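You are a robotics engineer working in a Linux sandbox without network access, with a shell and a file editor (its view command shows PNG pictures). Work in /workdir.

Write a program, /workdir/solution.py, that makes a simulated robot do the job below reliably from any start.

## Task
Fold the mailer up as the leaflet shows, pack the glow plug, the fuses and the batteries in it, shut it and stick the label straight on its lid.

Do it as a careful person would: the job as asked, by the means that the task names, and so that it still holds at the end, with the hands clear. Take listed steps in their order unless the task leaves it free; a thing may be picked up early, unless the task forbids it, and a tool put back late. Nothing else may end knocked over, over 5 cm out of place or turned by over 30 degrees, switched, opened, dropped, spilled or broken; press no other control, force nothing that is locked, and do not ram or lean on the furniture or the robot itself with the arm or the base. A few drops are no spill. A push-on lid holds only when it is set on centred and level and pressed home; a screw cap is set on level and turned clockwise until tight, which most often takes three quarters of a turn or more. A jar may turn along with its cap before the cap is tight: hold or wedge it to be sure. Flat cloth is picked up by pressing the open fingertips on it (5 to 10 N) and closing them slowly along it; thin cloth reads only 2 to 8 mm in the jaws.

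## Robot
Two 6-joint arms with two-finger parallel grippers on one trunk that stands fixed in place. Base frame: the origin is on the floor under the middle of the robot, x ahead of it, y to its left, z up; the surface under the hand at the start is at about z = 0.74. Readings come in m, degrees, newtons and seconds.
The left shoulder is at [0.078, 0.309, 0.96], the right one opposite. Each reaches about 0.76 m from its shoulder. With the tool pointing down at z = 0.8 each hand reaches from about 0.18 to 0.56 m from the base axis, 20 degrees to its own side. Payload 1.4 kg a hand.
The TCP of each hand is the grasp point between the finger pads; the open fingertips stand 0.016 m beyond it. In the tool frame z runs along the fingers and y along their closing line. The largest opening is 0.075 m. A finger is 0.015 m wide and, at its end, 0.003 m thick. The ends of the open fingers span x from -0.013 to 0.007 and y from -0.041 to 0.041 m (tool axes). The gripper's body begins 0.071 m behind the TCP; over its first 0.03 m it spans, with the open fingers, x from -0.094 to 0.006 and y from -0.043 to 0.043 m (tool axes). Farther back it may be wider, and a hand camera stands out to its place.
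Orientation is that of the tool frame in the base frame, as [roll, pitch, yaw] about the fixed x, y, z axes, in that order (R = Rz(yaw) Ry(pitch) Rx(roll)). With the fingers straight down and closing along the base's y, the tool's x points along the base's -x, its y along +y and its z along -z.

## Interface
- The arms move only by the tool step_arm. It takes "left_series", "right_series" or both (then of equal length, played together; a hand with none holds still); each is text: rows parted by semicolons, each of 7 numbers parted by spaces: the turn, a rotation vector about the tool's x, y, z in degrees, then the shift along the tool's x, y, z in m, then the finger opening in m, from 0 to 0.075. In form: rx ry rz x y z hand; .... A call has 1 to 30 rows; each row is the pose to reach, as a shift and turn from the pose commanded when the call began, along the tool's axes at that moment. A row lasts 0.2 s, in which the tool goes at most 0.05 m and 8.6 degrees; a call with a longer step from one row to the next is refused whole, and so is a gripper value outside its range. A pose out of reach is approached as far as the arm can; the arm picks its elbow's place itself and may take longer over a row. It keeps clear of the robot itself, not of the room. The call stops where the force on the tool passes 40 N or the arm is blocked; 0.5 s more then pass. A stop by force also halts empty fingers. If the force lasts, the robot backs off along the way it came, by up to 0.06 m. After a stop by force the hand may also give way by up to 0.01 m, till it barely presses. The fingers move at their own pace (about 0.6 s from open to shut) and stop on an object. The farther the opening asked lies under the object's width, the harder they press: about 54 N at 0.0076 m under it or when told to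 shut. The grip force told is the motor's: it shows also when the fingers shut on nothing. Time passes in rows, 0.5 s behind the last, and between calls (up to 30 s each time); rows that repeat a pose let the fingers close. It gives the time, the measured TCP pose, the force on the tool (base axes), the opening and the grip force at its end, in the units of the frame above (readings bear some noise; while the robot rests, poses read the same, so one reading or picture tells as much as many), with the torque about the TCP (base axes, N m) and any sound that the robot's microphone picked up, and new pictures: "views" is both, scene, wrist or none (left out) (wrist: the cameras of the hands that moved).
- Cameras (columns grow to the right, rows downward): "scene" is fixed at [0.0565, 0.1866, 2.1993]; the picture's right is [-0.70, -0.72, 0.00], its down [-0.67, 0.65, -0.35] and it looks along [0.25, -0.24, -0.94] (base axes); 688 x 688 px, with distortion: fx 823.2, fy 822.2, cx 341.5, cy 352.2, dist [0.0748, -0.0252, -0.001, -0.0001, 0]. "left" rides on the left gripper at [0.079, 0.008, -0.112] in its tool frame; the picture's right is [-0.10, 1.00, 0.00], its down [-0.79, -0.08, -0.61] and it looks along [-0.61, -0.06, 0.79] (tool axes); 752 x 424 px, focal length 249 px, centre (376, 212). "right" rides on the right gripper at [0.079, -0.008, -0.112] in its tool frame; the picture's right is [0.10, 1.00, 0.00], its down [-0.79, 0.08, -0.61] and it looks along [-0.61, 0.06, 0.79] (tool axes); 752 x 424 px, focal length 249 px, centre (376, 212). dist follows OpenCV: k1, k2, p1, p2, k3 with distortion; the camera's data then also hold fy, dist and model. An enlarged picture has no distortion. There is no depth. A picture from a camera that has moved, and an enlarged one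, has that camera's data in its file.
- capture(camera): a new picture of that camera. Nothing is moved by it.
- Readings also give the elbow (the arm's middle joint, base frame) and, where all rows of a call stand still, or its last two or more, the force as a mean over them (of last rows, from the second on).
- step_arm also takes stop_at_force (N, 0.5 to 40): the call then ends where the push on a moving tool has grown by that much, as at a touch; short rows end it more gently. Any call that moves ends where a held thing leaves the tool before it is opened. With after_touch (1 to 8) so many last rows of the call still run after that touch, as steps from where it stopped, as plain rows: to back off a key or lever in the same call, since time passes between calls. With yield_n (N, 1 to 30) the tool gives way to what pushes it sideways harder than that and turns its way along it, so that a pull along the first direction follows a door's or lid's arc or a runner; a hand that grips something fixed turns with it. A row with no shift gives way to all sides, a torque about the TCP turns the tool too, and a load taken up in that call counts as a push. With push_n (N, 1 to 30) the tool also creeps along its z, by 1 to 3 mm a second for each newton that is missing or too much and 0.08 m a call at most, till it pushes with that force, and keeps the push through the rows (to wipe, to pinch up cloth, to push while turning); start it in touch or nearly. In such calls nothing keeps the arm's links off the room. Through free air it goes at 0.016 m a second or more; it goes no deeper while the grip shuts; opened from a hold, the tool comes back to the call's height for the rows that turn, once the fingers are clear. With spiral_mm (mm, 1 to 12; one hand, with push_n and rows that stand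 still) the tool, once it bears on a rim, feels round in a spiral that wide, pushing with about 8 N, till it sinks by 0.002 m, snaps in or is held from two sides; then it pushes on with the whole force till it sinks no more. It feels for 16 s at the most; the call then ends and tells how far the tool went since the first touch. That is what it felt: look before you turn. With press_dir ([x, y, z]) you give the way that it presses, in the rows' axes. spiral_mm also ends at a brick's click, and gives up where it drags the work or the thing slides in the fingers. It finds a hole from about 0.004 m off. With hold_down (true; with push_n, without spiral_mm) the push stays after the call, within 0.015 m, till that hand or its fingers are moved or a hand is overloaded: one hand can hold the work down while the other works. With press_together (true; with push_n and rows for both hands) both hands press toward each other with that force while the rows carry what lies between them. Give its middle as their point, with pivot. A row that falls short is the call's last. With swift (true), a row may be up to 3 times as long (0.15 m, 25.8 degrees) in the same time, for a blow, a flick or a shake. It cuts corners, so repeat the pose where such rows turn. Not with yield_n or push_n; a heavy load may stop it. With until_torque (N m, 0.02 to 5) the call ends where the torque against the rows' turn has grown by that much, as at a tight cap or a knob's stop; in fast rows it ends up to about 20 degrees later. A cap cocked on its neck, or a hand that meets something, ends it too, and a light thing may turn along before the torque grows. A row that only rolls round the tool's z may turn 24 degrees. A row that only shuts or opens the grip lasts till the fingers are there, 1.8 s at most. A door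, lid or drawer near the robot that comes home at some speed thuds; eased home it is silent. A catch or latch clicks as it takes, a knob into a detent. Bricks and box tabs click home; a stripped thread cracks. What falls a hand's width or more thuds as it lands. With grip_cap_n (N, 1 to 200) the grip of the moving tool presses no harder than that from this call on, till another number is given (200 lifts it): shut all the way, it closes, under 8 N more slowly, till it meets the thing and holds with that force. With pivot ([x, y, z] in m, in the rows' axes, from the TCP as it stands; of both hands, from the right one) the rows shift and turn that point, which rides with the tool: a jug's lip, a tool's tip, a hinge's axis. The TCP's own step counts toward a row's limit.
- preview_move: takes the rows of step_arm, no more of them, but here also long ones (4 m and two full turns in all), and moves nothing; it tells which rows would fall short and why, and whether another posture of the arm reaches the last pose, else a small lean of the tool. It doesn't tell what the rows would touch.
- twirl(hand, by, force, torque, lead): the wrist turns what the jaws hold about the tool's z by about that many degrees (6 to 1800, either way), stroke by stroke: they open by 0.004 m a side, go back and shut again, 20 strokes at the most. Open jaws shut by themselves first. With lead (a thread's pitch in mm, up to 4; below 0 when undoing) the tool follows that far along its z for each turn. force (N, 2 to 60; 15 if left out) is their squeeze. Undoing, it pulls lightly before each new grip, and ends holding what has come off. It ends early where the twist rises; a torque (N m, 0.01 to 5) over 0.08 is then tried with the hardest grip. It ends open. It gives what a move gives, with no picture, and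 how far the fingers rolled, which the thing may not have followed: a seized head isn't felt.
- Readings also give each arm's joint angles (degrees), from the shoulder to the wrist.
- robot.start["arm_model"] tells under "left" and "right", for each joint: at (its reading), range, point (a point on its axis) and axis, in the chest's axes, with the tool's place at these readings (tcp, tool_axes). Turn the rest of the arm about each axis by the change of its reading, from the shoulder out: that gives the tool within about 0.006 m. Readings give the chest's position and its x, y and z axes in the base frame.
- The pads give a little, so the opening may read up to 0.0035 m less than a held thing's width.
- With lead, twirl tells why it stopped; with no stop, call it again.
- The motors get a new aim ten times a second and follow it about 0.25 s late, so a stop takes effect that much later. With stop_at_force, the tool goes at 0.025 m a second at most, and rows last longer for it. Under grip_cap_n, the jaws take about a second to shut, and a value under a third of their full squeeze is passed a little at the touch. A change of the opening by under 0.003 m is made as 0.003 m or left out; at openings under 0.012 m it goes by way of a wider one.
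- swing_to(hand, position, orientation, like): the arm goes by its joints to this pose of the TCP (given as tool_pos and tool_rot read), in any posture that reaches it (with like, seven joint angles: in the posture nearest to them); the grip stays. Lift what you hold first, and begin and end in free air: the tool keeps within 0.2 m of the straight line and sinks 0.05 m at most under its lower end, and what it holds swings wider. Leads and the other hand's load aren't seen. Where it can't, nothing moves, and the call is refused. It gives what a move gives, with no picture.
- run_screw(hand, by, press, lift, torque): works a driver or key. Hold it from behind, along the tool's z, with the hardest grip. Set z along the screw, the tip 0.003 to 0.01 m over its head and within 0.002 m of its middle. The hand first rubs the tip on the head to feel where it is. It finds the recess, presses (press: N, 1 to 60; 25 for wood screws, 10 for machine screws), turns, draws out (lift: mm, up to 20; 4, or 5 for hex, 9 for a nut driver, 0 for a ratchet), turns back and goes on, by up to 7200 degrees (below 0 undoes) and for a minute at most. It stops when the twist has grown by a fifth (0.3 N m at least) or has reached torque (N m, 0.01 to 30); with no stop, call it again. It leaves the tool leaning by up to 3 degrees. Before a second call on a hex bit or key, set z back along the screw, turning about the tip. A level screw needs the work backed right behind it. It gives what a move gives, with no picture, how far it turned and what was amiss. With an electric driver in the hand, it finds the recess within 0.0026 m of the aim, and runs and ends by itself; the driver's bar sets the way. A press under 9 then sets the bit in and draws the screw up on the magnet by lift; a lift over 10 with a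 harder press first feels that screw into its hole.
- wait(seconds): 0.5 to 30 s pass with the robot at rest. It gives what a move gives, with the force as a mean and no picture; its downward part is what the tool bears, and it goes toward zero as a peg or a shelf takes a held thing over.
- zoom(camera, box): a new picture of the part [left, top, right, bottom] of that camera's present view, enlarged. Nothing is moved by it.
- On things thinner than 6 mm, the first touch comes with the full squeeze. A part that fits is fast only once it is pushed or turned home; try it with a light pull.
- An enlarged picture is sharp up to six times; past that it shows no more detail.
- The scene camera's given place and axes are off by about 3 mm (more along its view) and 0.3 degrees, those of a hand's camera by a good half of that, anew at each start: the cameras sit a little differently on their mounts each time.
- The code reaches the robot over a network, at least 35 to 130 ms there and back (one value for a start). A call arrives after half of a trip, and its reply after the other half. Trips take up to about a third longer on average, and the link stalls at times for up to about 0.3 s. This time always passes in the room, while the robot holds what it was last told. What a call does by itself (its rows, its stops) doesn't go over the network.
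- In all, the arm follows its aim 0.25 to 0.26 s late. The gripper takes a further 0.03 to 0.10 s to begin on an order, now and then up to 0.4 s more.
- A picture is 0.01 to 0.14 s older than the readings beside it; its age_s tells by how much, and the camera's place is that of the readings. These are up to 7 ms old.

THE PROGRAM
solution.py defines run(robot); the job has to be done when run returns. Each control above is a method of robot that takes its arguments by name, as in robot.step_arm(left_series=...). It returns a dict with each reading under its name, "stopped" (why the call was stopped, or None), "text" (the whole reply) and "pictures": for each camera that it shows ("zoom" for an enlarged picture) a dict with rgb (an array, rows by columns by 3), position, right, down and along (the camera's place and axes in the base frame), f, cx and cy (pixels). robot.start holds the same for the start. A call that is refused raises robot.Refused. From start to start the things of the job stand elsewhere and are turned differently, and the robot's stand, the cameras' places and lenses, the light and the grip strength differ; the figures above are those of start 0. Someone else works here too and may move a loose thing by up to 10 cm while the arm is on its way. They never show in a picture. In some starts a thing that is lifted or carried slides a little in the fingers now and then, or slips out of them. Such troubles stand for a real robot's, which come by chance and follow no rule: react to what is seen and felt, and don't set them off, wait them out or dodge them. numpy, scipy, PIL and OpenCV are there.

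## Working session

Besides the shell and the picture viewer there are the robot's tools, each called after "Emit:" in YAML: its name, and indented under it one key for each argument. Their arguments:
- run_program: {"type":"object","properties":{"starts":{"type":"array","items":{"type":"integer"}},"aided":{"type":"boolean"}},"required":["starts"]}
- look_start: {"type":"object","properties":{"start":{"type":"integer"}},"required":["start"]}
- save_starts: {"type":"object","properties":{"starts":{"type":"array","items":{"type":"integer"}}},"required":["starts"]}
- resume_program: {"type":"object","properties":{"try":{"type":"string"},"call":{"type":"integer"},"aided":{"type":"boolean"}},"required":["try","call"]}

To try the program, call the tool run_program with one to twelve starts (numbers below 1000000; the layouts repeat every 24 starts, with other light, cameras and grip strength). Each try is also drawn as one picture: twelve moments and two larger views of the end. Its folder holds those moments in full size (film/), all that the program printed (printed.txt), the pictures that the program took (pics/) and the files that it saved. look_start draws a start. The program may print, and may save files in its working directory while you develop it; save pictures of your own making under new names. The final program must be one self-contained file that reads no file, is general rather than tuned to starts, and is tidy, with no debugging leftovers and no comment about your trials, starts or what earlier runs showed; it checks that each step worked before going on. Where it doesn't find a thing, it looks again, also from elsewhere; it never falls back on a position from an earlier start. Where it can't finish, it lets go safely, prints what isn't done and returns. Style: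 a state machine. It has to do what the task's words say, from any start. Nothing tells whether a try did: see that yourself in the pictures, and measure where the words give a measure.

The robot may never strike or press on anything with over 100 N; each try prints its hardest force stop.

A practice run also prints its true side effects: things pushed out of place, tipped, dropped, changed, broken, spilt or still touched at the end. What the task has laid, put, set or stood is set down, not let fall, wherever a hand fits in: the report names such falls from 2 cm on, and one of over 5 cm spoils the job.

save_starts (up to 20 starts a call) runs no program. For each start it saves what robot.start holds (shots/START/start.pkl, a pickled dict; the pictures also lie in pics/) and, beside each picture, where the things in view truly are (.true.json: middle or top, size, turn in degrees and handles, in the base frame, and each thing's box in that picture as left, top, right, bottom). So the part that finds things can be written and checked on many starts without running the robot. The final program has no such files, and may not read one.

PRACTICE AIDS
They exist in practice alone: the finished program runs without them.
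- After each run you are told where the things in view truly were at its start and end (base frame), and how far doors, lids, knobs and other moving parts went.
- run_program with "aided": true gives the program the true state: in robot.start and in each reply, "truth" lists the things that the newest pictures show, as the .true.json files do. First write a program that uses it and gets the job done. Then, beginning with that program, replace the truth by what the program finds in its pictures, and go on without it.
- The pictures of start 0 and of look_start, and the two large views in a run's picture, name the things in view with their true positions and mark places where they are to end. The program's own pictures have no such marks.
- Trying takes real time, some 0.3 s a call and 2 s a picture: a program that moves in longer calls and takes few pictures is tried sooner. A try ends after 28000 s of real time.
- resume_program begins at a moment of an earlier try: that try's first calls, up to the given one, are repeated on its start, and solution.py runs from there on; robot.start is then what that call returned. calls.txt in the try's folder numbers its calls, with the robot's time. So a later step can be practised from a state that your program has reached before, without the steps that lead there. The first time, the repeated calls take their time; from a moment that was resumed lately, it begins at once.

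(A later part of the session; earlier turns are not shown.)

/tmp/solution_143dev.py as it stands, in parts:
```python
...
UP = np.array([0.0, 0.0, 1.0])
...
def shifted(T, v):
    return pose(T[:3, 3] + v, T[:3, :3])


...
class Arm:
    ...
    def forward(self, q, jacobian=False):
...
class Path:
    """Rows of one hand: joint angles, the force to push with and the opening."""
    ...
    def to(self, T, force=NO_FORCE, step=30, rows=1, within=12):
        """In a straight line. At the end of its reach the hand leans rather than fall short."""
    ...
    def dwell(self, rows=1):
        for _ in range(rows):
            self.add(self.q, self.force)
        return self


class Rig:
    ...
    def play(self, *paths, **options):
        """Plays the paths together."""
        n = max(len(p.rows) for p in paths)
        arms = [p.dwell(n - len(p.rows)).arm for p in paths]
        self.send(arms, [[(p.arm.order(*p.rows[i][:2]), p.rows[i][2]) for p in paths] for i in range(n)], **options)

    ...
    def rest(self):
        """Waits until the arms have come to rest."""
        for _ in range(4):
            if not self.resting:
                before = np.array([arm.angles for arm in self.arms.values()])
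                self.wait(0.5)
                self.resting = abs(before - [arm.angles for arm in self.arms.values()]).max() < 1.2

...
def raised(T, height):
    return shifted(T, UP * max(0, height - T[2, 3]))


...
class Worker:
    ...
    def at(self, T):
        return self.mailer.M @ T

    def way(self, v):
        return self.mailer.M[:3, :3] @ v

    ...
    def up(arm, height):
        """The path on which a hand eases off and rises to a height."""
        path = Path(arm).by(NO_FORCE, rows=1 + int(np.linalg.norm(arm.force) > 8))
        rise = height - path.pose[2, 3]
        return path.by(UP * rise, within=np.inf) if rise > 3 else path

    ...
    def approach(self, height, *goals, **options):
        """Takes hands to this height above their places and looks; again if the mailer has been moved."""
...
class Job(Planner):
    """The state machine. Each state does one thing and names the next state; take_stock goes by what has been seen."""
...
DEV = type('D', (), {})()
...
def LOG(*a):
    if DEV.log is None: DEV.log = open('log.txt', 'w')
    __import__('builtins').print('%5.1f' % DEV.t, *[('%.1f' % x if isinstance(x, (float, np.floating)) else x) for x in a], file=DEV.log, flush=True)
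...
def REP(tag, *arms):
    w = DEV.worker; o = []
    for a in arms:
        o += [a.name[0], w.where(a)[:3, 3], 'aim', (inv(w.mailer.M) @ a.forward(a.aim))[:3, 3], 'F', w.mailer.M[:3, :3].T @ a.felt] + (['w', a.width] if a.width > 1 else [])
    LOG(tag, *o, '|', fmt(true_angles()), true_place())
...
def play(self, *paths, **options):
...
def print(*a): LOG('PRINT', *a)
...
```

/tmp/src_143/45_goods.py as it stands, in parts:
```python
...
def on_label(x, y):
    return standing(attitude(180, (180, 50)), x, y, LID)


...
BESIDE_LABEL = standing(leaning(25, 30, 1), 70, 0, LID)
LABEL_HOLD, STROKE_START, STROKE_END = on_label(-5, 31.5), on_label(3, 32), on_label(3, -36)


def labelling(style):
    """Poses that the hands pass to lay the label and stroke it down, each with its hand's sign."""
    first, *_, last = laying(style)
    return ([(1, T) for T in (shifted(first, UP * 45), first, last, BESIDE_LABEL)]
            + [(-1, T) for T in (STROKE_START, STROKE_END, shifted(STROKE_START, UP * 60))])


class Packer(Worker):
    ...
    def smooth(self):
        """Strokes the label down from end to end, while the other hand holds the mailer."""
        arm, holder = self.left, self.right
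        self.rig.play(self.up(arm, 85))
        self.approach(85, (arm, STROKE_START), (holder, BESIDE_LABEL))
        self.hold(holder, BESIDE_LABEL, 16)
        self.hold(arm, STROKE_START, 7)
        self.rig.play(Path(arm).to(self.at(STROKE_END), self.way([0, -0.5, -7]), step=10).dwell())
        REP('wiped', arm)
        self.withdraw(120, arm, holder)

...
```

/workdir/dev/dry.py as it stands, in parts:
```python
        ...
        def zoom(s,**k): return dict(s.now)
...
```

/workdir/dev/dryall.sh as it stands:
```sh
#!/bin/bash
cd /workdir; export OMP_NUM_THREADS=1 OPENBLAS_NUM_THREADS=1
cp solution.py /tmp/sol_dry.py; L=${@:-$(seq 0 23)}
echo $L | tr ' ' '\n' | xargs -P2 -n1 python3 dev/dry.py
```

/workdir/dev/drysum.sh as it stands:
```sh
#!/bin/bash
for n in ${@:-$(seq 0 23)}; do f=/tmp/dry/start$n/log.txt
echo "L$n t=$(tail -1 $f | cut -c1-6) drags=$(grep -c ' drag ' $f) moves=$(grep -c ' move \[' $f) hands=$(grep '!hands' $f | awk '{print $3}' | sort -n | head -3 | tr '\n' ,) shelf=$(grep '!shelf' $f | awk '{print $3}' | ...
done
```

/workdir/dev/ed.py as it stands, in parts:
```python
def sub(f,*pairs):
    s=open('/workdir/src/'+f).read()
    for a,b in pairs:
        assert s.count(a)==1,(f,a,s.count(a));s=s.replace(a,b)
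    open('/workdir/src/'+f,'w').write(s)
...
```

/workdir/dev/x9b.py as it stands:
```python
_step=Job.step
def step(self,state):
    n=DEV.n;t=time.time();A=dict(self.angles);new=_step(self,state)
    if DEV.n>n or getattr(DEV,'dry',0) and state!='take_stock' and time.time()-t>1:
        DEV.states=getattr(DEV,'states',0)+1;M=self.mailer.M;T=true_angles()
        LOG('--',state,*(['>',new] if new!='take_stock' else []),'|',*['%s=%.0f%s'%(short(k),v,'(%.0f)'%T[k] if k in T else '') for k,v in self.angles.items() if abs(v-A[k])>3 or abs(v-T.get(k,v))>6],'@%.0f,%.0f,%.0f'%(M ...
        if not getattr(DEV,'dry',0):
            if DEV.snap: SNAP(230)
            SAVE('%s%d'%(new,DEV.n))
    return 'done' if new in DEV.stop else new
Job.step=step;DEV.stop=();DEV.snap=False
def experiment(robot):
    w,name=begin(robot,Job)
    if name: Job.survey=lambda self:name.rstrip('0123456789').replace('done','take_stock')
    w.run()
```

View /workdir/dev/a.png

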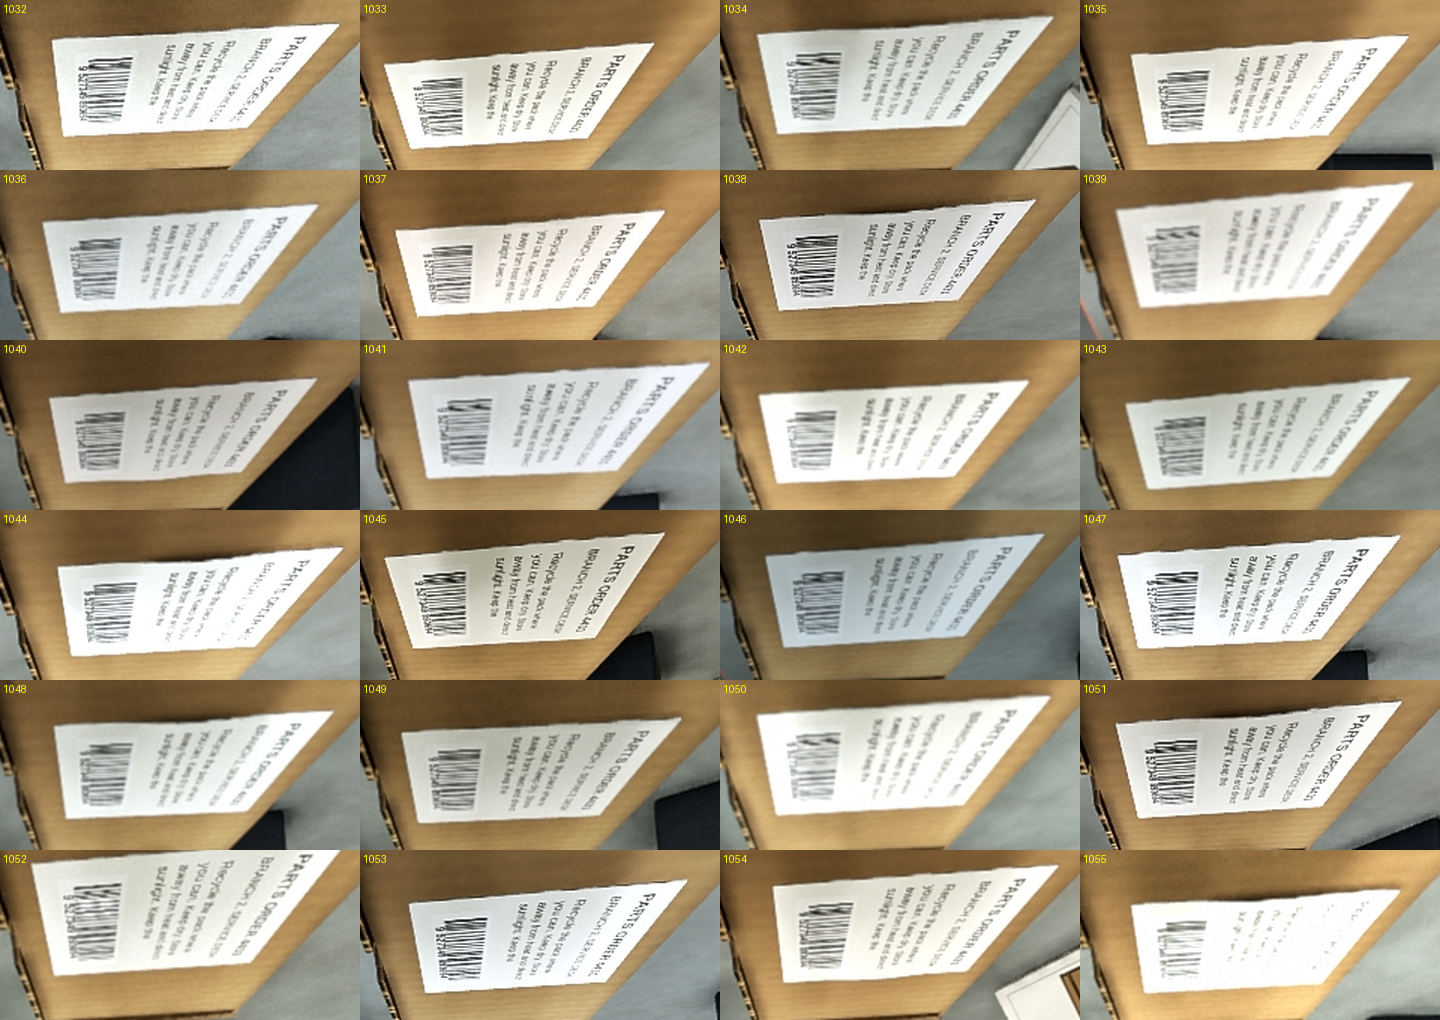

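```bash
cd /workdir && sed -n 1,100p dev/over.py | cut -c1-220; ls runs/145_start1055/*.pkl | tail -50 | xargs -n1 basename | sort -t_ -k3 -n | tail -6; cat dev/ed.py
```

```text
# ======== DEV OVERLAY
import os, io, time, pickle, base64, zlib, traceback
np.set_printoptions(precision=1, suppress=True, linewidth=200)
DEV = type('D', (), {})()
DEV.log = None; DEV.n = 0; DEV.t = 0; DEV.truth = {}; DEV.live = {}; DEV.k = 0; DEV.worker = None; DEV.trace = 0; DEV.pics = True; DEV.more = 0; DEV.keys = set(); DEV.keyed = 0
def LOG(*a):
    if DEV.log is None: DEV.log = open('log.txt', 'w')
    __import__('builtins').print('%5.1f' % DEV.t, *[('%.1f' % x if isinstance(x, (float, np.floating)) else x) for x in a], file=DEV.log, flush=True)
def start_number():
    import re
    return int(re.findall(r'start(\d+)', os.getcwd())[-1])
def variant(): return start_number() // 24
def short(n): return ''.join(w[0].upper() if w in ('left', 'right') else w[:2] for w in n.split()).replace('frea', 'F').replace('baea', 'B')
TN = {'front': 'front wall', 'back': 'back wall', 'lid': 'lid', 'flap': 'tuck flap'}
for _s in ('left ', 'right '):
    TN.update({_s + 'front ear': _s + 'front ear', _s + 'back ear': _s + 'back ear', _s + 'outer': _s + 'outer wall', _s + 'top': _s + 'wall top', _s + 'inner': _s + 'inner wall', _s + 'wing': _s + 'lid wing'})
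def true_angles(): return {n: DEV.live['mailer ' + TN[n]]['now'] for n in PANELS[1:] if 'mailer ' + TN[n] in DEV.live}
def fmt(a, lim=1.9): return ' '.join('%s=%.0f' % (short(n), v) for n, v in a.items() if abs(v) > lim)
def true_place():
    m = DEV.live.get('mailer')
    return '' if m is None else '@%.0f,%.0f,%.0f t%.0f' % (m['centre'][0] * 1000, m['centre'][1] * 1000, m['yaw'], m['tilt'])
class Proxy:
    def __init__(s, r): s.r = r; s.start = r.start; s.Refused = r.Refused; s.note(r.start)
    def note(s, x):
        DEV.t = x.get('t', DEV.t)
        if x.get('truth') is not None:
            DEV.live = {t['name']: t for t in x['truth']}; DEV.truth.update(DEV.live)
    def __getattr__(s, n):
        def f(**k):
            t0 = DEV.t; x = getattr(s.r, n)(**k); DEV.n += 1; s.note(x)
            if x.get('stopped'): LOG('STOPPED', x['stopped'])
            new = set(x) - DEV.keys; DEV.keys |= new
            DEV.keyed = 1
            for line in x.get('text', '').split('\n') if n in ('step_arm', 'swing_to') else ():
                if line.strip() and not line.startswith(('t:', 'left_', 'right_', 'chest', 'stopped')) and 'joints allow' not in line and 'stops so far' not in line  and (getattr(DEV, 'alltext', 0) or not re.match(r'(pla
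            if new and DEV.n > 1 and getattr(DEV, 'alltext', 0): LOG('KEYS', {k: x[k] for k in new if k not in ('text', 'pictures', 'truth') and not k.startswith(('left_', 'right_'))})
            return x
        return f
def hull(opening):
    P = [finger_points(opening)[::7]]; w = 46 + opening * .32
    P.append([(x, y, z) for x in np.linspace(-95, 5, 9) for y in np.linspace(-w, w, 8) for z in (-87, -106)])
    P.append([(-45 + 30 * cos(a), 30 * sin(a), z) for a in range(0, 360, 30) for z in range(-110, -240, -15)])
    P.append([(x, y, z) for x in range(0, 101, 14) for y in (-22, 0, 22) for z in (-124, -150)])
    return np.vstack(P)
def card_gap(X, angles):
    best = (999, '')
    for n, F in panel_frames(angles).items():
        Y = apply(inv(F), X); d = np.hypot(np.maximum(outside(OUTLINE[n], Y), 0), Y[:, 2]).min() - HALF
        best = min(best, (d, n))
    return best
def REP(tag, *arms):
    w = DEV.worker; o = []
    for a in arms:
        o += [a.name[0], w.where(a)[:3, 3], 'aim', (inv(w.mailer.M) @ a.forward(a.aim))[:3, 3], 'F', w.mailer.M[:3, :3].T @ a.felt] + (['w', a.width] if a.width > 1 else [])
    LOG(tag, *o, '|', fmt(true_angles()), true_place())
def TRUE(arm):
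    w = DEV.worker; k = w.mailer; p = w.rig.picture(arm.name); A = {**k.angles, **true_angles()}
    C = inv(k.M) @ k.camera(p); mount = inv(arm.forward(arm.angles)) @ p.pose @ pose(k.x[k.MOUNTS[arm.name]])
    g = EdgeFit([View(p, C)], np.diag([8, 8, 8, 3, 3, 3]) ** 2, A, {}, np.zeros(6), [30, 20, 12, 8, 5, 3, 3])
    LOG('      true', (g.views[0].nudged(g.x) @ inv(mount))[:3, 3], g.x[3:6], g.matched, g.missed, fmt(true_angles()))
def TC(*names):
    m = DEV.live.get('mailer') or DEV.truth['mailer']; M = flat_pose(m['centre'][0] * 1000, m['centre'][1] * 1000, m['yaw'])
    for n in names:
        t = DEV.live.get(n); c = None if t is None else np.array(t['centre']) * 1000 - UP * 740
        LOG('  truly', n, *([] if t is None else [c, 'in mailer', apply(inv(M), c), wrap(t['yaw'] - m['yaw']), 'tilt', t['tilt']]))
def who(): return '/'.join([f.name for f in traceback.extract_stack() if f.name in dir(Job)][2:])
def dev_snap(tag):
    w = DEV.worker; t = DEV.live.get('label')
    if getattr(DEV, 'snaps', 0): w.rig.picture('right'); SNAP(110, w.label.T[:3, 3]); t = DEV.live.get('label')
    return tag, apply(inv(w.label.T), w.right.true_pose()[:3, 3]), w.right.width, None if t is None else (np.array(t['centre']) * 1000, t['yaw'], t['tilt'])
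def SNAP(r=170, p=None):
    w = DEV.worker
    if not DEV.pics: return
    pic = DEV.scene; p = w.mailer.M[:3, 3] + UP * 40 if p is None else p
    u = pic.pixels(p, pic.pose); r = r * pic.focal[0] / np.linalg.norm(p - pic.pose[:3, 3])
    w.rig.robot.zoom(camera='scene', box=[int(max(0, u[0] - r)), int(max(0, u[1] - r)), int(min(688, u[0] + r)), int(min(688, u[1] + r))])
_observe = Tracker.observe
def observe(self, *pictures):
    if not getattr(DEV, 'dry', 0):
        os.makedirs('obs', exist_ok=True); b = io.BytesIO()
        Pk(b).dump((self, [({k: getattr(p, k) for k in ('camera', 'focal', 'centre', 'distortion', 'pose')}, cv2.imencode('.png', p.rgb)[1]) for p in pictures], DEV.live))
        open('obs/%03d.pkl' % (DEV.k + 1), 'wb').write(b.getvalue())
    before = self.x[24:27].copy(); A = dict(self.angles); t0 = time.time(); ok = _observe(self, *pictures); f = self.last_fit; DEV.k += 1
    for p in pictures:
        if p.camera == 'scene': DEV.scene = Picture.__new__(Picture); DEV.scene.__dict__ = {k: getattr(p, k) for k in ('pose', 'focal', 'centre', 'distortion')}
    T = true_angles(); d = self.x[24:27] - before
    LOG('  see%d' % DEV.k, ''.join(p.camera[0] for p in pictures), 'ok' if ok else 'FAIL', '%d/%d' % (f.matched, f.missed), 'd%.0f,%.0f,%.0f' % tuple(d), *([f.x[:f.n], time.time() - t0] if DEV.more else []),
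        *['%s=%.0f(%s)' % (short(n), f.angles[n], '%.0f' % T[n] if n in T else '') for n in A if abs(f.angles[n] - A[n]) > 2 or abs(f.angles[n] - T.get(n, f.angles[n])) > 3])
    os.makedirs('fit', exist_ok=True); cv2.imwrite('fit/%03d.jpg' % DEV.k, drawfit(pictures, f))
    return ok
def drawfit(pictures, f):
    I = [p.rgb[..., ::-1].copy() for p in pictures]
    for u, g, s, h, n in zip(*f.marks): cv2.circle(I[n], tuple(np.round(u).astype(int).tolist()), 1, ((0, 255, 0) if s else (255, 200, 0)) if g else ((128, 128, 128) if h else (0, 0, 255) if s else (255, 0, 255)), -1)
    return np.hstack([cv2.resize(i, (i.shape[1] * I[0].shape[0] // i.shape[0], I[0].shape[0])) for i in I])
Tracker.observe = observe
_play = Rig.play
def play(self, *paths, **options):
    from scipy.spatial import cKDTree
state_1055_12493_take_stock792.pkl
state_1055_12814_take_stock810.pkl
state_1055_12825_take_stock812.pkl
state_1055_13111_take_stock833.pkl
state_1055_13336_take_stock850.pkl
state_1055_13399_done854.pkl
def sub(f,*pairs):
    s=open('/workdir/src/'+f).read()
    for a,b in pairs:
        assert s.count(a)==1,(f,a,s.count(a));s=s.replace(a,b)
    open('/workdir/src/'+f,'w').write(s)
def cut(f,a,b,new):
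    s=open('/workdir/src/'+f).read();i=s.index(a);j=len(s) if b is None else s.index(b,i)
    open('/workdir/src/'+f,'w').write(s[:i]+new+s[j:])
```

```bash
cd /workdir && python3 - <<'EOF'
import sys;sys.path.insert(0,'dev')
from ed import *
sub('45_goods.py',
("LABEL_HOLD, STROKE_START, STROKE_END = on_label(-5, 31.5), on_label(3, 32), on_label(3, -36)\n",
 "LABEL_HOLD = on_label(-5, 31.5)\nSTROKES = [(on_label(x, 32), on_label(x, -36)) for x in (3, -17, 24)]      # down its middle, and then along its edges\n"),
("            + [(-1, T) for T in (STROKE_START, STROKE_END, shifted(STROKE_START, UP * 60))])",
 "            + [(-1, T) for start, end in STROKES[1:] for T in (start, end, shifted(start, UP * 60))])"),
("""        self.approach(85, (arm, STROKE_START), (holder, BESIDE_LABEL))
        self.hold(holder, BESIDE_LABEL, 16)
        self.hold(arm, STROKE_START, 7)
        self.rig.play(Path(arm).to(self.at(STROKE_END), self.way([0, -0.5, -7]), step=10).dwell())
        REP('wiped', arm)
""","""        self.approach(85, (arm, STROKES[0][0]), (holder, BESIDE_LABEL))
        self.hold(holder, BESIDE_LABEL, 16)
        for start, end in STROKES:
            self.rig.play(self.up(arm, 85).to(self.at(raised(start, 85))))
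            self.hold(arm, start, 7)
            self.rig.play(Path(arm).to(self.at(end), self.way([0, -0.5, -7]), step=10).dwell())
            REP('wiped', arm)
"""))
EOF
grep -n "def raised" -A4 src/*.py
cat dev/x9b.py > dev/xa2.py && cat >> dev/xa2.py <<'EOF'
_experiment=experiment
def experiment(robot):
    _hold=Job.hold
    def snap(self):
        self.rig.rest();self.rig.robot.zoom(camera='left',box=[300,0,620,180]);LOG('truth',DEV.live.get('label'))
    def hold(self,arm,T,force,*a):
        if force==7:
            here=self.left.forward(self.left.aim)
            self.rig.play(Path(arm).to(self.at(raised(STROKES[0][1],120))));snap(self);self.rig.play(Path(arm).to(here))
        _hold(self,arm,T,force,*a)
    Job.hold=hold
    _on=Job.label_on_lid
    def on(self): snap(self);return _on(self)
    Job.label_on_lid=on
    _experiment(robot)
EOF
python3 dev/mk.py xa2.py 145@1055:take_stock812
```

```text
src/38_moves.py:319:def raised(T, height):
src/38_moves.py-320-    return shifted(T, UP * max(0, height - T[2, 3]))
src/38_moves.py-321-
src/38_moves.py-322-
src/38_moves.py-323-def wall_move(angles, side, enough):
145_start1055 state_1055_12825_take_stock812.pkl
```

```bash
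cd /workdir && python3 dev/mk.py x9b.py && (nohup bash dev/dryall.sh > /tmp/dry.out 2>&1 &) ; sleep 2; python3 dev/mk.py xa2.py 145@1055:take_stock812
```

```text
145_start1055 state_1055_12825_take_stock812.pkl
```

Emit:
resume_program:
  try: "145_start1055"
  call: 812
  aided: true

```text
start 1055: the program ran to its end; ended at 1366 s after 62 calls; force stops 0; side effects: none; picture: runs/146_start1055/film.png
truly, at the start (base frame, m): mailer middle [0.461, -0.016, 0.741], turned -80.0 degrees; glow plug middle [0.603, 0.339, 0.749], turned 98.0 degrees; mailer inside top [0.465, -0.015, 0.743], turned -80.0 degrees; fuses middle [0.688, 0.2, 0.748], turned -101.0 degrees; batteries middle [0.609, 0.213, 0.748], turned -153.0 degrees; label middle [0.613, -0.315, 0.815], turned -99.0 degrees; mailer left inner wall middle [0.43, 0.168, 0.741], turned to 0.0 degrees (shut 90.0, open 0.0); mailer right front ear middle [0.397, -0.143, 0.741], turned to -0.0 degrees (shut 90.0, open 0.0); mailer left wall top middle [0.435, 0.137, 0.741], turned to 0.0 degrees (shut 90.0, open 0.0); mailer left front ear middle [0.359, 0.083, 0.741], turned to -0.0 degrees (shut 90.0, open 0.0); mailer front wall middle [0.377, -0.03, 0.741], turned to 0.0 degrees (shut 90.0, open 0.0); mailer left outer wall middle [0.441, 0.105, 0.741], turned to -0.0 degrees (shut 90.0, open 0.0); mailer right outer wall middle [0.481, -0.137, 0.741], turned to -0.0 degrees (shut 90.0, open 0.0); mailer right wall top middle [0.487, -0.169, 0.741], turned to 0.0 degrees (shut 90.0, open 0.0); mailer right inner wall middle [0.492, -0.2, 0.741], turned to 0.0 degrees (shut 90.0, open 0.0); mailer left back ear middle [0.525, 0.111, 0.741], turned to 0.0 degrees (shut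 90.0, open 0.0)
truly, at the end (base frame, m): label middle [0.414, -0.008, 0.799], turned -88.0 degrees; mailer right wall top middle [0.417, -0.094, 0.8], turned to 80.2 degrees (shut 90.0, open 0.0); mailer left wall top middle [0.41, 0.087, 0.8], turned to 84.3 degrees (shut 90.0, open 0.0); mailer right front ear middle [0.386, -0.095, 0.769], turned to 89.5 degrees (shut 90.0, open 0.0); mailer right outer wall middle [0.418, -0.097, 0.771], turned to 89.6 degrees (shut 90.0, open 0.0); mailer left outer wall middle [0.41, 0.09, 0.771], turned to 89.5 degrees (shut 90.0, open 0.0); mailer right inner wall middle [0.417, -0.09, 0.772], turned to 99.0 degrees (shut 90.0, open 0.0); mailer left inner wall middle [0.41, 0.083, 0.772], turned to 94.9 degrees (shut 90.0, open 0.0); mailer right lid wing middle [0.418, -0.082, 0.776], turned to 98.9 degrees (shut 90.0, open 0.0); mailer front wall middle [0.357, -0.006, 0.77], turned to 89.4 degrees (shut 90.0, open 0.0); mailer tuck flap middle [0.36, -0.006, 0.769], turned to 88.0 degrees (shut 90.0, open 0.0); mailer lid middle [0.414, -0.003, 0.797], turned to 91.5 degrees (shut 90.0, open 0.0); label feeder middle [0.653, -0.321, 0.777], turned -99.0 degrees; mailer back wall middle [0.47, -0.001, 0.771], turned to 90.9 degrees (shut 90.0, open 0.0)
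truly, parts that move: mailer left inner wall turns from 90 (shut) to 0 (open) degrees: 0 at the start, -1.6 to 107.3 on the way, 94.9 at the end; mailer right front ear turns from 90 (shut) to 0 (open) degrees: -0 at the start, -3.2 to 146.9 on the way, 89.5 at the end; mailer left wall top turns from 90 (shut) to 0 (open) degrees: 0 at the start, 0 to 99 on the way, 84.3 at the end; mailer left front ear turns from 90 (shut) to 0 (open) degrees: -0 at the start, -3.2 to 161.1 on the way, 89.5 at the end; mailer front wall turns from 90 (shut) to 0 (open) degrees: 0 at the start, 0 to 136.2 on the way, 89.4 at the end; mailer left outer wall turns from 90 (shut) to 0 (open) degrees: -0 at the start, -0 to 90.5 on the way, 89.5 at the end; mailer right outer wall turns from 90 (shut) to 0 (open) degrees: -0 at the start, -0 to 90.4 on the way, 89.6 at the end; mailer right wall top turns from 90 (shut) to 0 (open) degrees: 0 at the start, 0 to 99.6 on the way, 80.2 at the end
```

```bash
cd /workdir; cut -c1-260 runs/146_start1055/log.txt; cat > dev/zooms.py <<'EOF'
import sys,glob,os
from PIL import Image
fs=sorted(glob.glob('/workdir/runs/%s_*/pics/*zoom*.png'%sys.argv[1]),key=lambda p:int(os.path.basename(p).split('_')[0]))
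print(fs);W,H=700,394;o=Image.new('RGB',(2*W,H*((len(fs)+1)//2)))
for k,f in enumerate(fs): o.paste(Image.open(f).convert('RGB').resize((W,H),Image.LANCZOS),((k%2)*W,(k//2)*H))
o.save('/workdir/dev/a.png')
EOF
python3 dev/zooms.py 146; bash dev/drysum.sh
```

```text
1282.6 resumed (1055, 12825) take_stock812
1288.5   see77 lr ok 316/26 d-3,-1,-1 li=89(92) fl=86(88) Rto=88(80) Lto=88(84)
1301.3 laid r [ -0.5 -26.   69.2] aim [  0.5 -27.3  66.2] F [0.  0.  3.7] | fr=89 li=92 fl=88 Rou=90 Rto=80 Rin=99 Rwi=99 LB=90 Lto=84 Lwi=99 @414,-3,-87 t0
1306.3 hold l [-4.7 29.6 65.1] aim [-5.  31.5 65.1] F [-1.3  0.2  6. ] | fr=89 ba=91 li=92 fl=88 Rto=80 Rwi=99 LB=90 Lto=84 Lin=95 Lwi=99 @414,-4,-87 t0
1309.3 -- lay_label | fl=86(88) @416,-14,-89 @413,-4,-88 t0 c832
1317.1   see78 lr ok 383/40 d1,2,0 fl=83() Rto=88(80) Rin=92(99) Lto=88(84)
1321.5 hold r [70.6 -4.2 62.3] aim [70.   0.  64.2] F [ 3.5 -1.8 15. ] | ba=91 li=92 RF=90 RB=90 Rou=90 Rto=80 Rin=99 Rwi=99 Lto=84 Lwi=99 @413,-4,-88 t0
1324.9 truth {'name': 'label', 'centre': [0.414, -0.008, 0.8], 'size': [0.062, 0.084, 0.0], 'yaw': -88.0, 'tilt': 2, 'foot_top_z': [0.797, 0.802]}
1329.9 hold l [ 3.1 33.6 65.6] aim [ 3.  32.  65.1] F [-0.3 -0.4  6.7] | ba=91 li=92 RF=90 RB=90 Rou=90 Rto=80 Rin=99 Rwi=99 Lto=84 Lwi=99 @413,-4,-88 t0
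1332.2 wiped l [  4.4 -44.1  61.8] aim [  3.  -36.   65.1] F [0.9 3.3 5.8] | fr=89 li=92 fl=88 RF=90 RB=90 Rou=90 Rto=80 Rin=99 Rwi=99 Lwi=99 @413,-4,-88 t0
1336.6 truth {'name': 'label', 'centre': [0.414, -0.008, 0.8], 'size': [0.062, 0.084, 0.0], 'yaw': -88.0, 'tilt': 2, 'foot_top_z': [0.797, 0.802]}
1341.6 hold l [-17.1  32.6  65.7] aim [-17.   32.   65.1] F [0.4 1.2 7. ] | ba=91 li=92 RF=90 RB=90 Rou=90 Rto=80 Rin=99 Rwi=99 Lto=84 Lwi=99 @413,-4,-88 t0
1343.9 wiped l [-15.9 -44.5  61.3] aim [-17.  -36.   65.1] F [0.7 2.  5.5] | fr=89 li=92 fl=88 RF=90 RB=90 Rou=90 Rto=80 Rin=99 Rwi=99 LF=90 @413,-4,-88 t0
1348.0 truth {'name': 'label', 'centre': [0.414, -0.008, 0.799], 'size': [0.062, 0.084, 0.0], 'yaw': -88.0, 'tilt': 2, 'foot_top_z': [0.797, 0.801]}
1353.0 hold l [23.9 31.7 66.1] aim [24.  32.  65.1] F [0.3 0.3 6.5] | fr=89 ba=91 li=92 fl=88 RF=90 RB=90 Rou=90 Rto=80 Rin=99 Rwi=99 @413,-4,-88 t0
1355.4 wiped l [ 24.5 -44.5  62. ] aim [ 24.  -36.   65.1] F [1.  1.8 5.3] | fr=89 li=92 fl=88 RF=90 RB=90 Rou=90 Rto=80 Rin=99 Rwi=99 Lwi=99 @413,-4,-88 t0
1359.5   see79 lr ok 259/42 d1,0,0 fl=83(88) Rto=88(80) Rin=92(99) Lto=88(84)
1359.5 truth {'name': 'label', 'centre': [0.414, -0.008, 0.799], 'size': [0.062, 0.084, 0.0], 'yaw': -88.0, 'tilt': 2, 'foot_top_z': [0.797, 0.801]}
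1359.5   on lid left (array([-0.5,  0.6, 61.6]), np.float64(-2.295951260454189))
1359.5 -- smooth_label | fl=83(88) Rto=88(80) Rin=92(99) @417,-12,-89 @414,-3,-88 t0 c870
1365.4   see80 lr ok 699/65 d2,-0,-0 Rto=88(80) Rin=92(99) Lto=88(84)
1365.4 -- finish > done | Rto=88(80) Rin=92(99) @419,-13,-89 @414,-3,-88 t0 c874
['/workdir/runs/146_start1055/pics/904_zoom.png', '/workdir/runs/146_start1055/pics/912_zoom.png', '/workdir/runs/146_start1055/pics/920_zoom.png', '/workdir/runs/146_start1055/pics/930_zoom.png']
L0 t=797.4  drags=4 moves=10 hands=23, shelf= 
L1 t=746.8  drags=3 moves=8 hands=15,19,19, shelf= 
L2 t=774.2  drags=5 moves=9 hands=21,23, shelf= 
L3 t=729.8  drags=0 moves=7 hands=12,17,19, shelf= 
L4 t=725.8  drags=3 moves=5 hands=23, shelf= 
L5 t=746.8  drags=6 moves=8 hands=24, shelf= 
L6 t=740.0  drags=1 moves=7 hands=8,9,13, shelf= 
L7 t=742.0  drags=2 moves=8 hands=10,13,20, shelf= 
L8 t=741.8  drags=1 moves=8 hands=18,23,24, shelf= 
L9 t=745.0  drags=3 moves=8 hands=22,23, shelf= 
L10 t=752.8  drags=4 moves=8 hands=10,14,20, shelf= 
L11 t=761.0  drags=6 moves=8 hands=16,17,21, shelf= 
L12 t=760.2  drags=6 moves=8 hands= shelf= 
L13 t=785.6  drags=4 moves=9 hands=20,23, shelf= 
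L14 t=721.4  drags=3 moves=6 hands= shelf= 
L15 t=745.6  drags=2 moves=8 hands= shelf= 
L16 t=708.4  drags=1 moves=6 hands=23, shelf= 
L17 t=679.0  drags=1 moves=4 hands= shelf= 
L18 t=748.0  drags=6 moves=7 hands=15,17,24, shelf= 
L19 t=729.6  drags=3 moves=7 hands= shelf= 
L20 t=797.8  drags=6 moves=11 hands= shelf= 
L21 t=703.2  drags=2 moves=5 hands=22, shelf= 
L22 t=757.6  drags=4 moves=8 hands=9,18,23, shelf= 
L23 t=729.6  drags=6 moves=5 hands=16,18,24, shelf= 
```

View /workdir/dev/a.png

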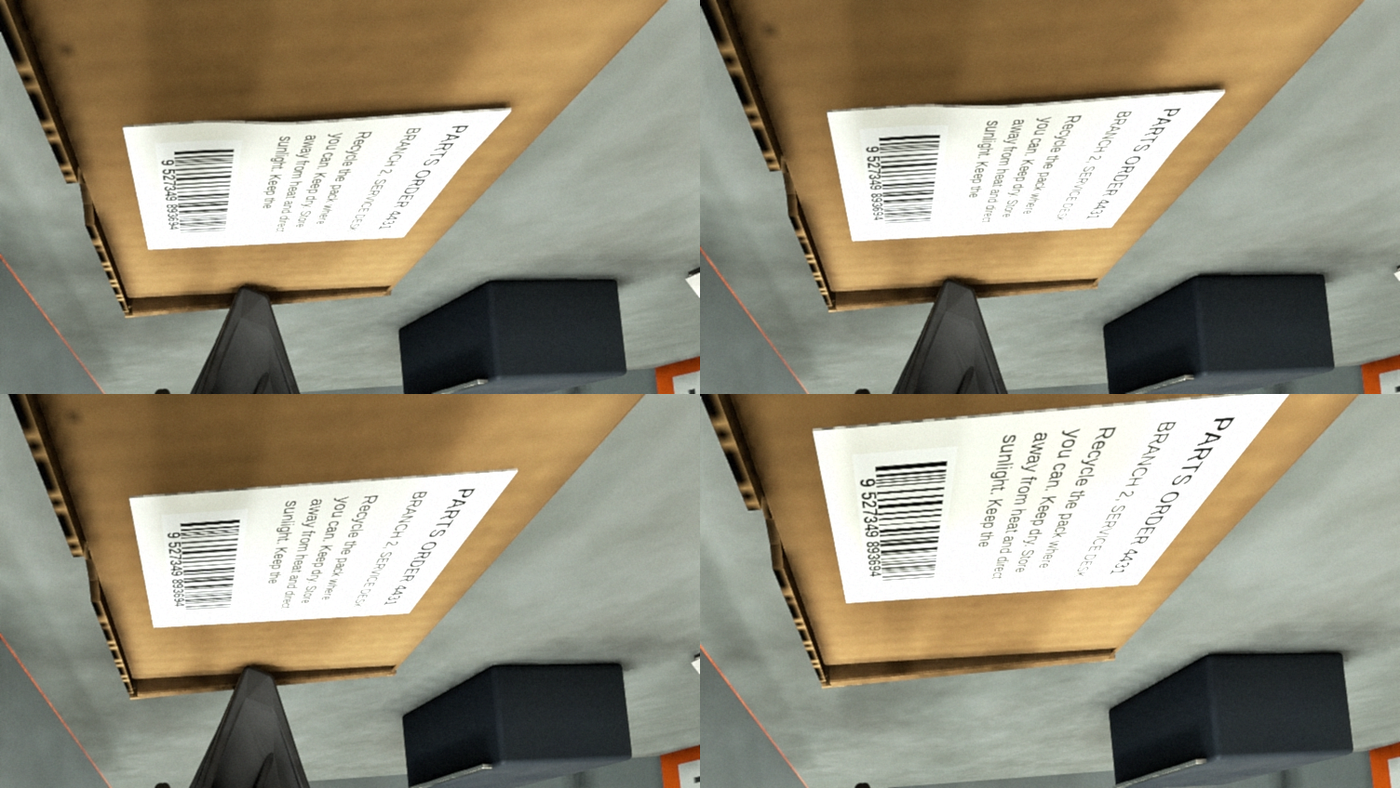

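```bash
cd /workdir && awk '$1>905 && $1<1010' runs/145_start1046/log.txt | cut -c1-200; echo ....; awk '$1>1021 && $1<1075' runs/143_start1039/log.txt | cut -c1-160; echo ....; awk '$1>380 && $1<470' runs/145_start1045/log.txt | cut -c1-170; echo ....; awk '$1>560 && $1<640' runs/145_start1047/log.txt | cut -c1-200
```

```text
911.0   see63 lr ok 281/17 d-0,0,-0
911.0 inside [np.True_, np.False_, np.True_]
911.0 -- check_packing | @414,-4,-88 c589
911.0 drag fuses [702.5 241.3] [563. 258.] 176 
924.5   spot fuses left (array([715.3, 239.4,   8.9]), 64)
933.1 landed (array([-0.6, -0.2,  1.9]), array([-8.8,  0.6, 13.4]))
937.3 STOPPED stopped in row 15 (left hand): the arm was blocked (hand on something outside); the commanded pose is now the measured one
937.3 TROUBLE move_carton Trouble('stopped in row 15 (left hand): the arm was blocked (hand on something outside); the commanded pose is now the measured one') 
937.3 -- move_carton > recover | @414,-4,-88 c604
948.6 RESYNC left 1.0 [-2.5 -0.3  3.3]
950.4 RESYNC right 1.0 [-1.9 -1.9 -0.9]
952.2   see64 lr ok 758/71 d4,-1,-1
952.2 -- recover > check_packing | @418,-5,-89 c617
960.8   see65 lr ok 482/33 d-3,1,0
960.8 inside [np.True_, np.False_, np.True_]
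960.8 -- check_packing | @415,-4,-89 c622
971.9   spot fuses scene (array([566.9, 252.7,   8. ]), 62)
980.2   spot fuses left (array([578.1, 254.3,   7.7]), 63)
988.3 gripped fuses 39.2 [ 0.4 -0.2 -1.1]
988.3 -- pack | @415,-4,-89 c640
997.8   see66 lr ok 374/29 d-1,-0,0
1009.2 set l [-29.2  15.5  20.2] aim [-28.   16.   19.5] F [-0.5 -0.1  4. ] w 39.2 |  
....
1021.2   see71 lr ok 461/26 d1,-0,-0
1021.2 inside [np.False_, np.False_, np.False_]
1021.2 -- check_packing | @424,-10,-90 c670
1030.8   spot glow plug scene (array([562.8, 294. ,   9.7]), 33)
1030.8   spot fuses scene (array([525.1, 533.7,   8.3]), 46)
1030.8   spot batteries scene (array([519.3, 408.1,   8. ]), 126)
1038.5   spot glow plug left None
1043.1   spot glow plug left (array([568.4, 295.5,   7.9]), 30)
1043.1 -- pack | @424,-10,-90 c686
1049.9   spot glow plug left (array([564.5, 291.5,  12.1]), 31)
1067.3 gripped glow plug 21.3 [ -2.7   2.  -10.7]
1067.3 -- pack | @424,-10,-90 c707
....
384.0   see17 lr ok 641/34 d0,-0,-0
394.9 prise l [-35.7 -84.1   1.6] aim [-35.  -82.3   1.4] F [-0.7 -0.1 17.3] w 63.9 |  
402.7 prised l [-33.4 -71.5  17.3] aim [-35.7 -77.8  22.6] F [ 1.2 -1.2 15.5] w 46.2 |  
409.1 prise l [-33.5 -85.    1.6] aim [-35.  -82.3   1.4] F [-0.6 -0.  16.7] w 62.6 |  
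416.3 STOPPED stopped in row 8 (left hand): the force on the tool passed its limit at 40 N (the readings are from after the stop); the commanded pose is now the measured 
416.3 TROUBLE raise_walls Trouble('stopped in row 8 (left hand): the force on the tool passed its limit at 40 N (the readings are from after the stop); the commanded pose
416.3 -- raise_walls > recover | @409,73,-4 c266
428.0 RESYNC left 1.0 [-2.4 -2.9 14.7]
429.9 RESYNC right 1.0 [-0.4 -0.4 -3.2]
431.9   see18 lr ok 1019/17 d1,4,0 fr=9()
431.9   spot glow plug scene None
431.9   spot fuses scene (array([554.7, 478.3,   8.1]), 47)
431.9   spot batteries scene (array([559.5, 383.4,   8. ]), -10)
431.9   spot glow plug left None
431.9   spot glow plug right None
439.2   spot glow plug left (array([323.3, 534.2,  11.9]), -30)
439.2 -- recover | fr=9 @410,78,-4 c285
447.5   see19 lr ok 579/32 d-0,-0,-0
458.6 prise l [-23.2 -83.1   1.8] aim [-23.  -82.3   1.4] F [-1.5  1.  19.1] w 63.2 |  
466.4 prised l [-20.2 -79.   17. ] aim [-23.2 -79.4  18.3] F [ 1.3 -3.  15.4] w 53.7 |  
....
561.0    stroke 50/60 off 5 push 1.8 out 0.0 r [118.3 -50.8  29.8] aim [116.  -41.2  33. ] F [ 5.3 -4.6  0.4] |  
562.5    stroke 86/100 off 9 push 3.4 out 0.0 r [ 94.8 -40.1  33. ] aim [ 90.1 -31.   35.3] F [ 5.6 -3.   3. ] |  
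563.9    stroke 85/125 off 6 push 4.5 out 1.7 r [ 95.8 -37.8  33.6] aim [ 79.8 -31.5  35.2] F [6. 3. 3.] |  
565.2    stroke 174/150 off 18 push 6.5 out 3.0 r [ 74.4 -56.8  33.4] aim [ 68.8 -36.   34.2] F [1.7 2.2 0. ] |  
568.8    dwell r [ 43.3 -54.7  40.9] aim [ 68.8 -36.   34.2] F [-0.3  1.1  0.5] |  
575.8   see31 lr ok 736/62 d-0,2,-2 RF=101()
583.8   see32 lr ok 940/36 d-1,0,-0 RF=106()
583.8 -- fold_ears | RF=106 @423,64,-92 c348
583.8 TROUBLE fold_ears OutOfReach('the left hand cannot reach its place') 
594.8   see33 lr ok 938/41 d-0,-1,-0 fr=72() RF=103()
594.8   spot glow plug scene (array([348.2, 533.3,   9.8]), 64)
594.8   spot fuses scene None
594.8   spot batteries scene (array([574.6, 402.4,   8. ]), 40)
594.8   spot fuses left (array([426.2, 435.3,   7. ]), -25)
594.8 -- recover | fr=72 RF=103 @423,63,-93 c358
594.8 move [423.1  63.2] -92.6 -> [420.  60.] -90.0
611.0   see34 lr ok 691/30 d1,1,0 fr=65() RF=98()
619.0 pinched r [ 14.7 -63.3  33.8] aim [ 18.  -66.2  31.3] F [ 2.6 -3.2  0.5] w 2.8 |  
620.2 hauling lag [5] r [ 17.3 -64.3  33.6] aim [ 21.6 -66.4  31.3] F [-3.2  2.   0.7] w 2.8 |  
624.9   see35 lr ok 757/41 d1,1,-0 fr=71() fl=37() RF=96()
624.9 -- move_mailer | fl=37 RF=96 @424,65,-90 c373
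633.7   see36 lr ok 693/50 d0,1,0 fl=25()
639.6 hold r [37.8 -4.8  8.2] aim [35.  -2.   6.5] F [ 2.8 -3.8 22.3] |  
```

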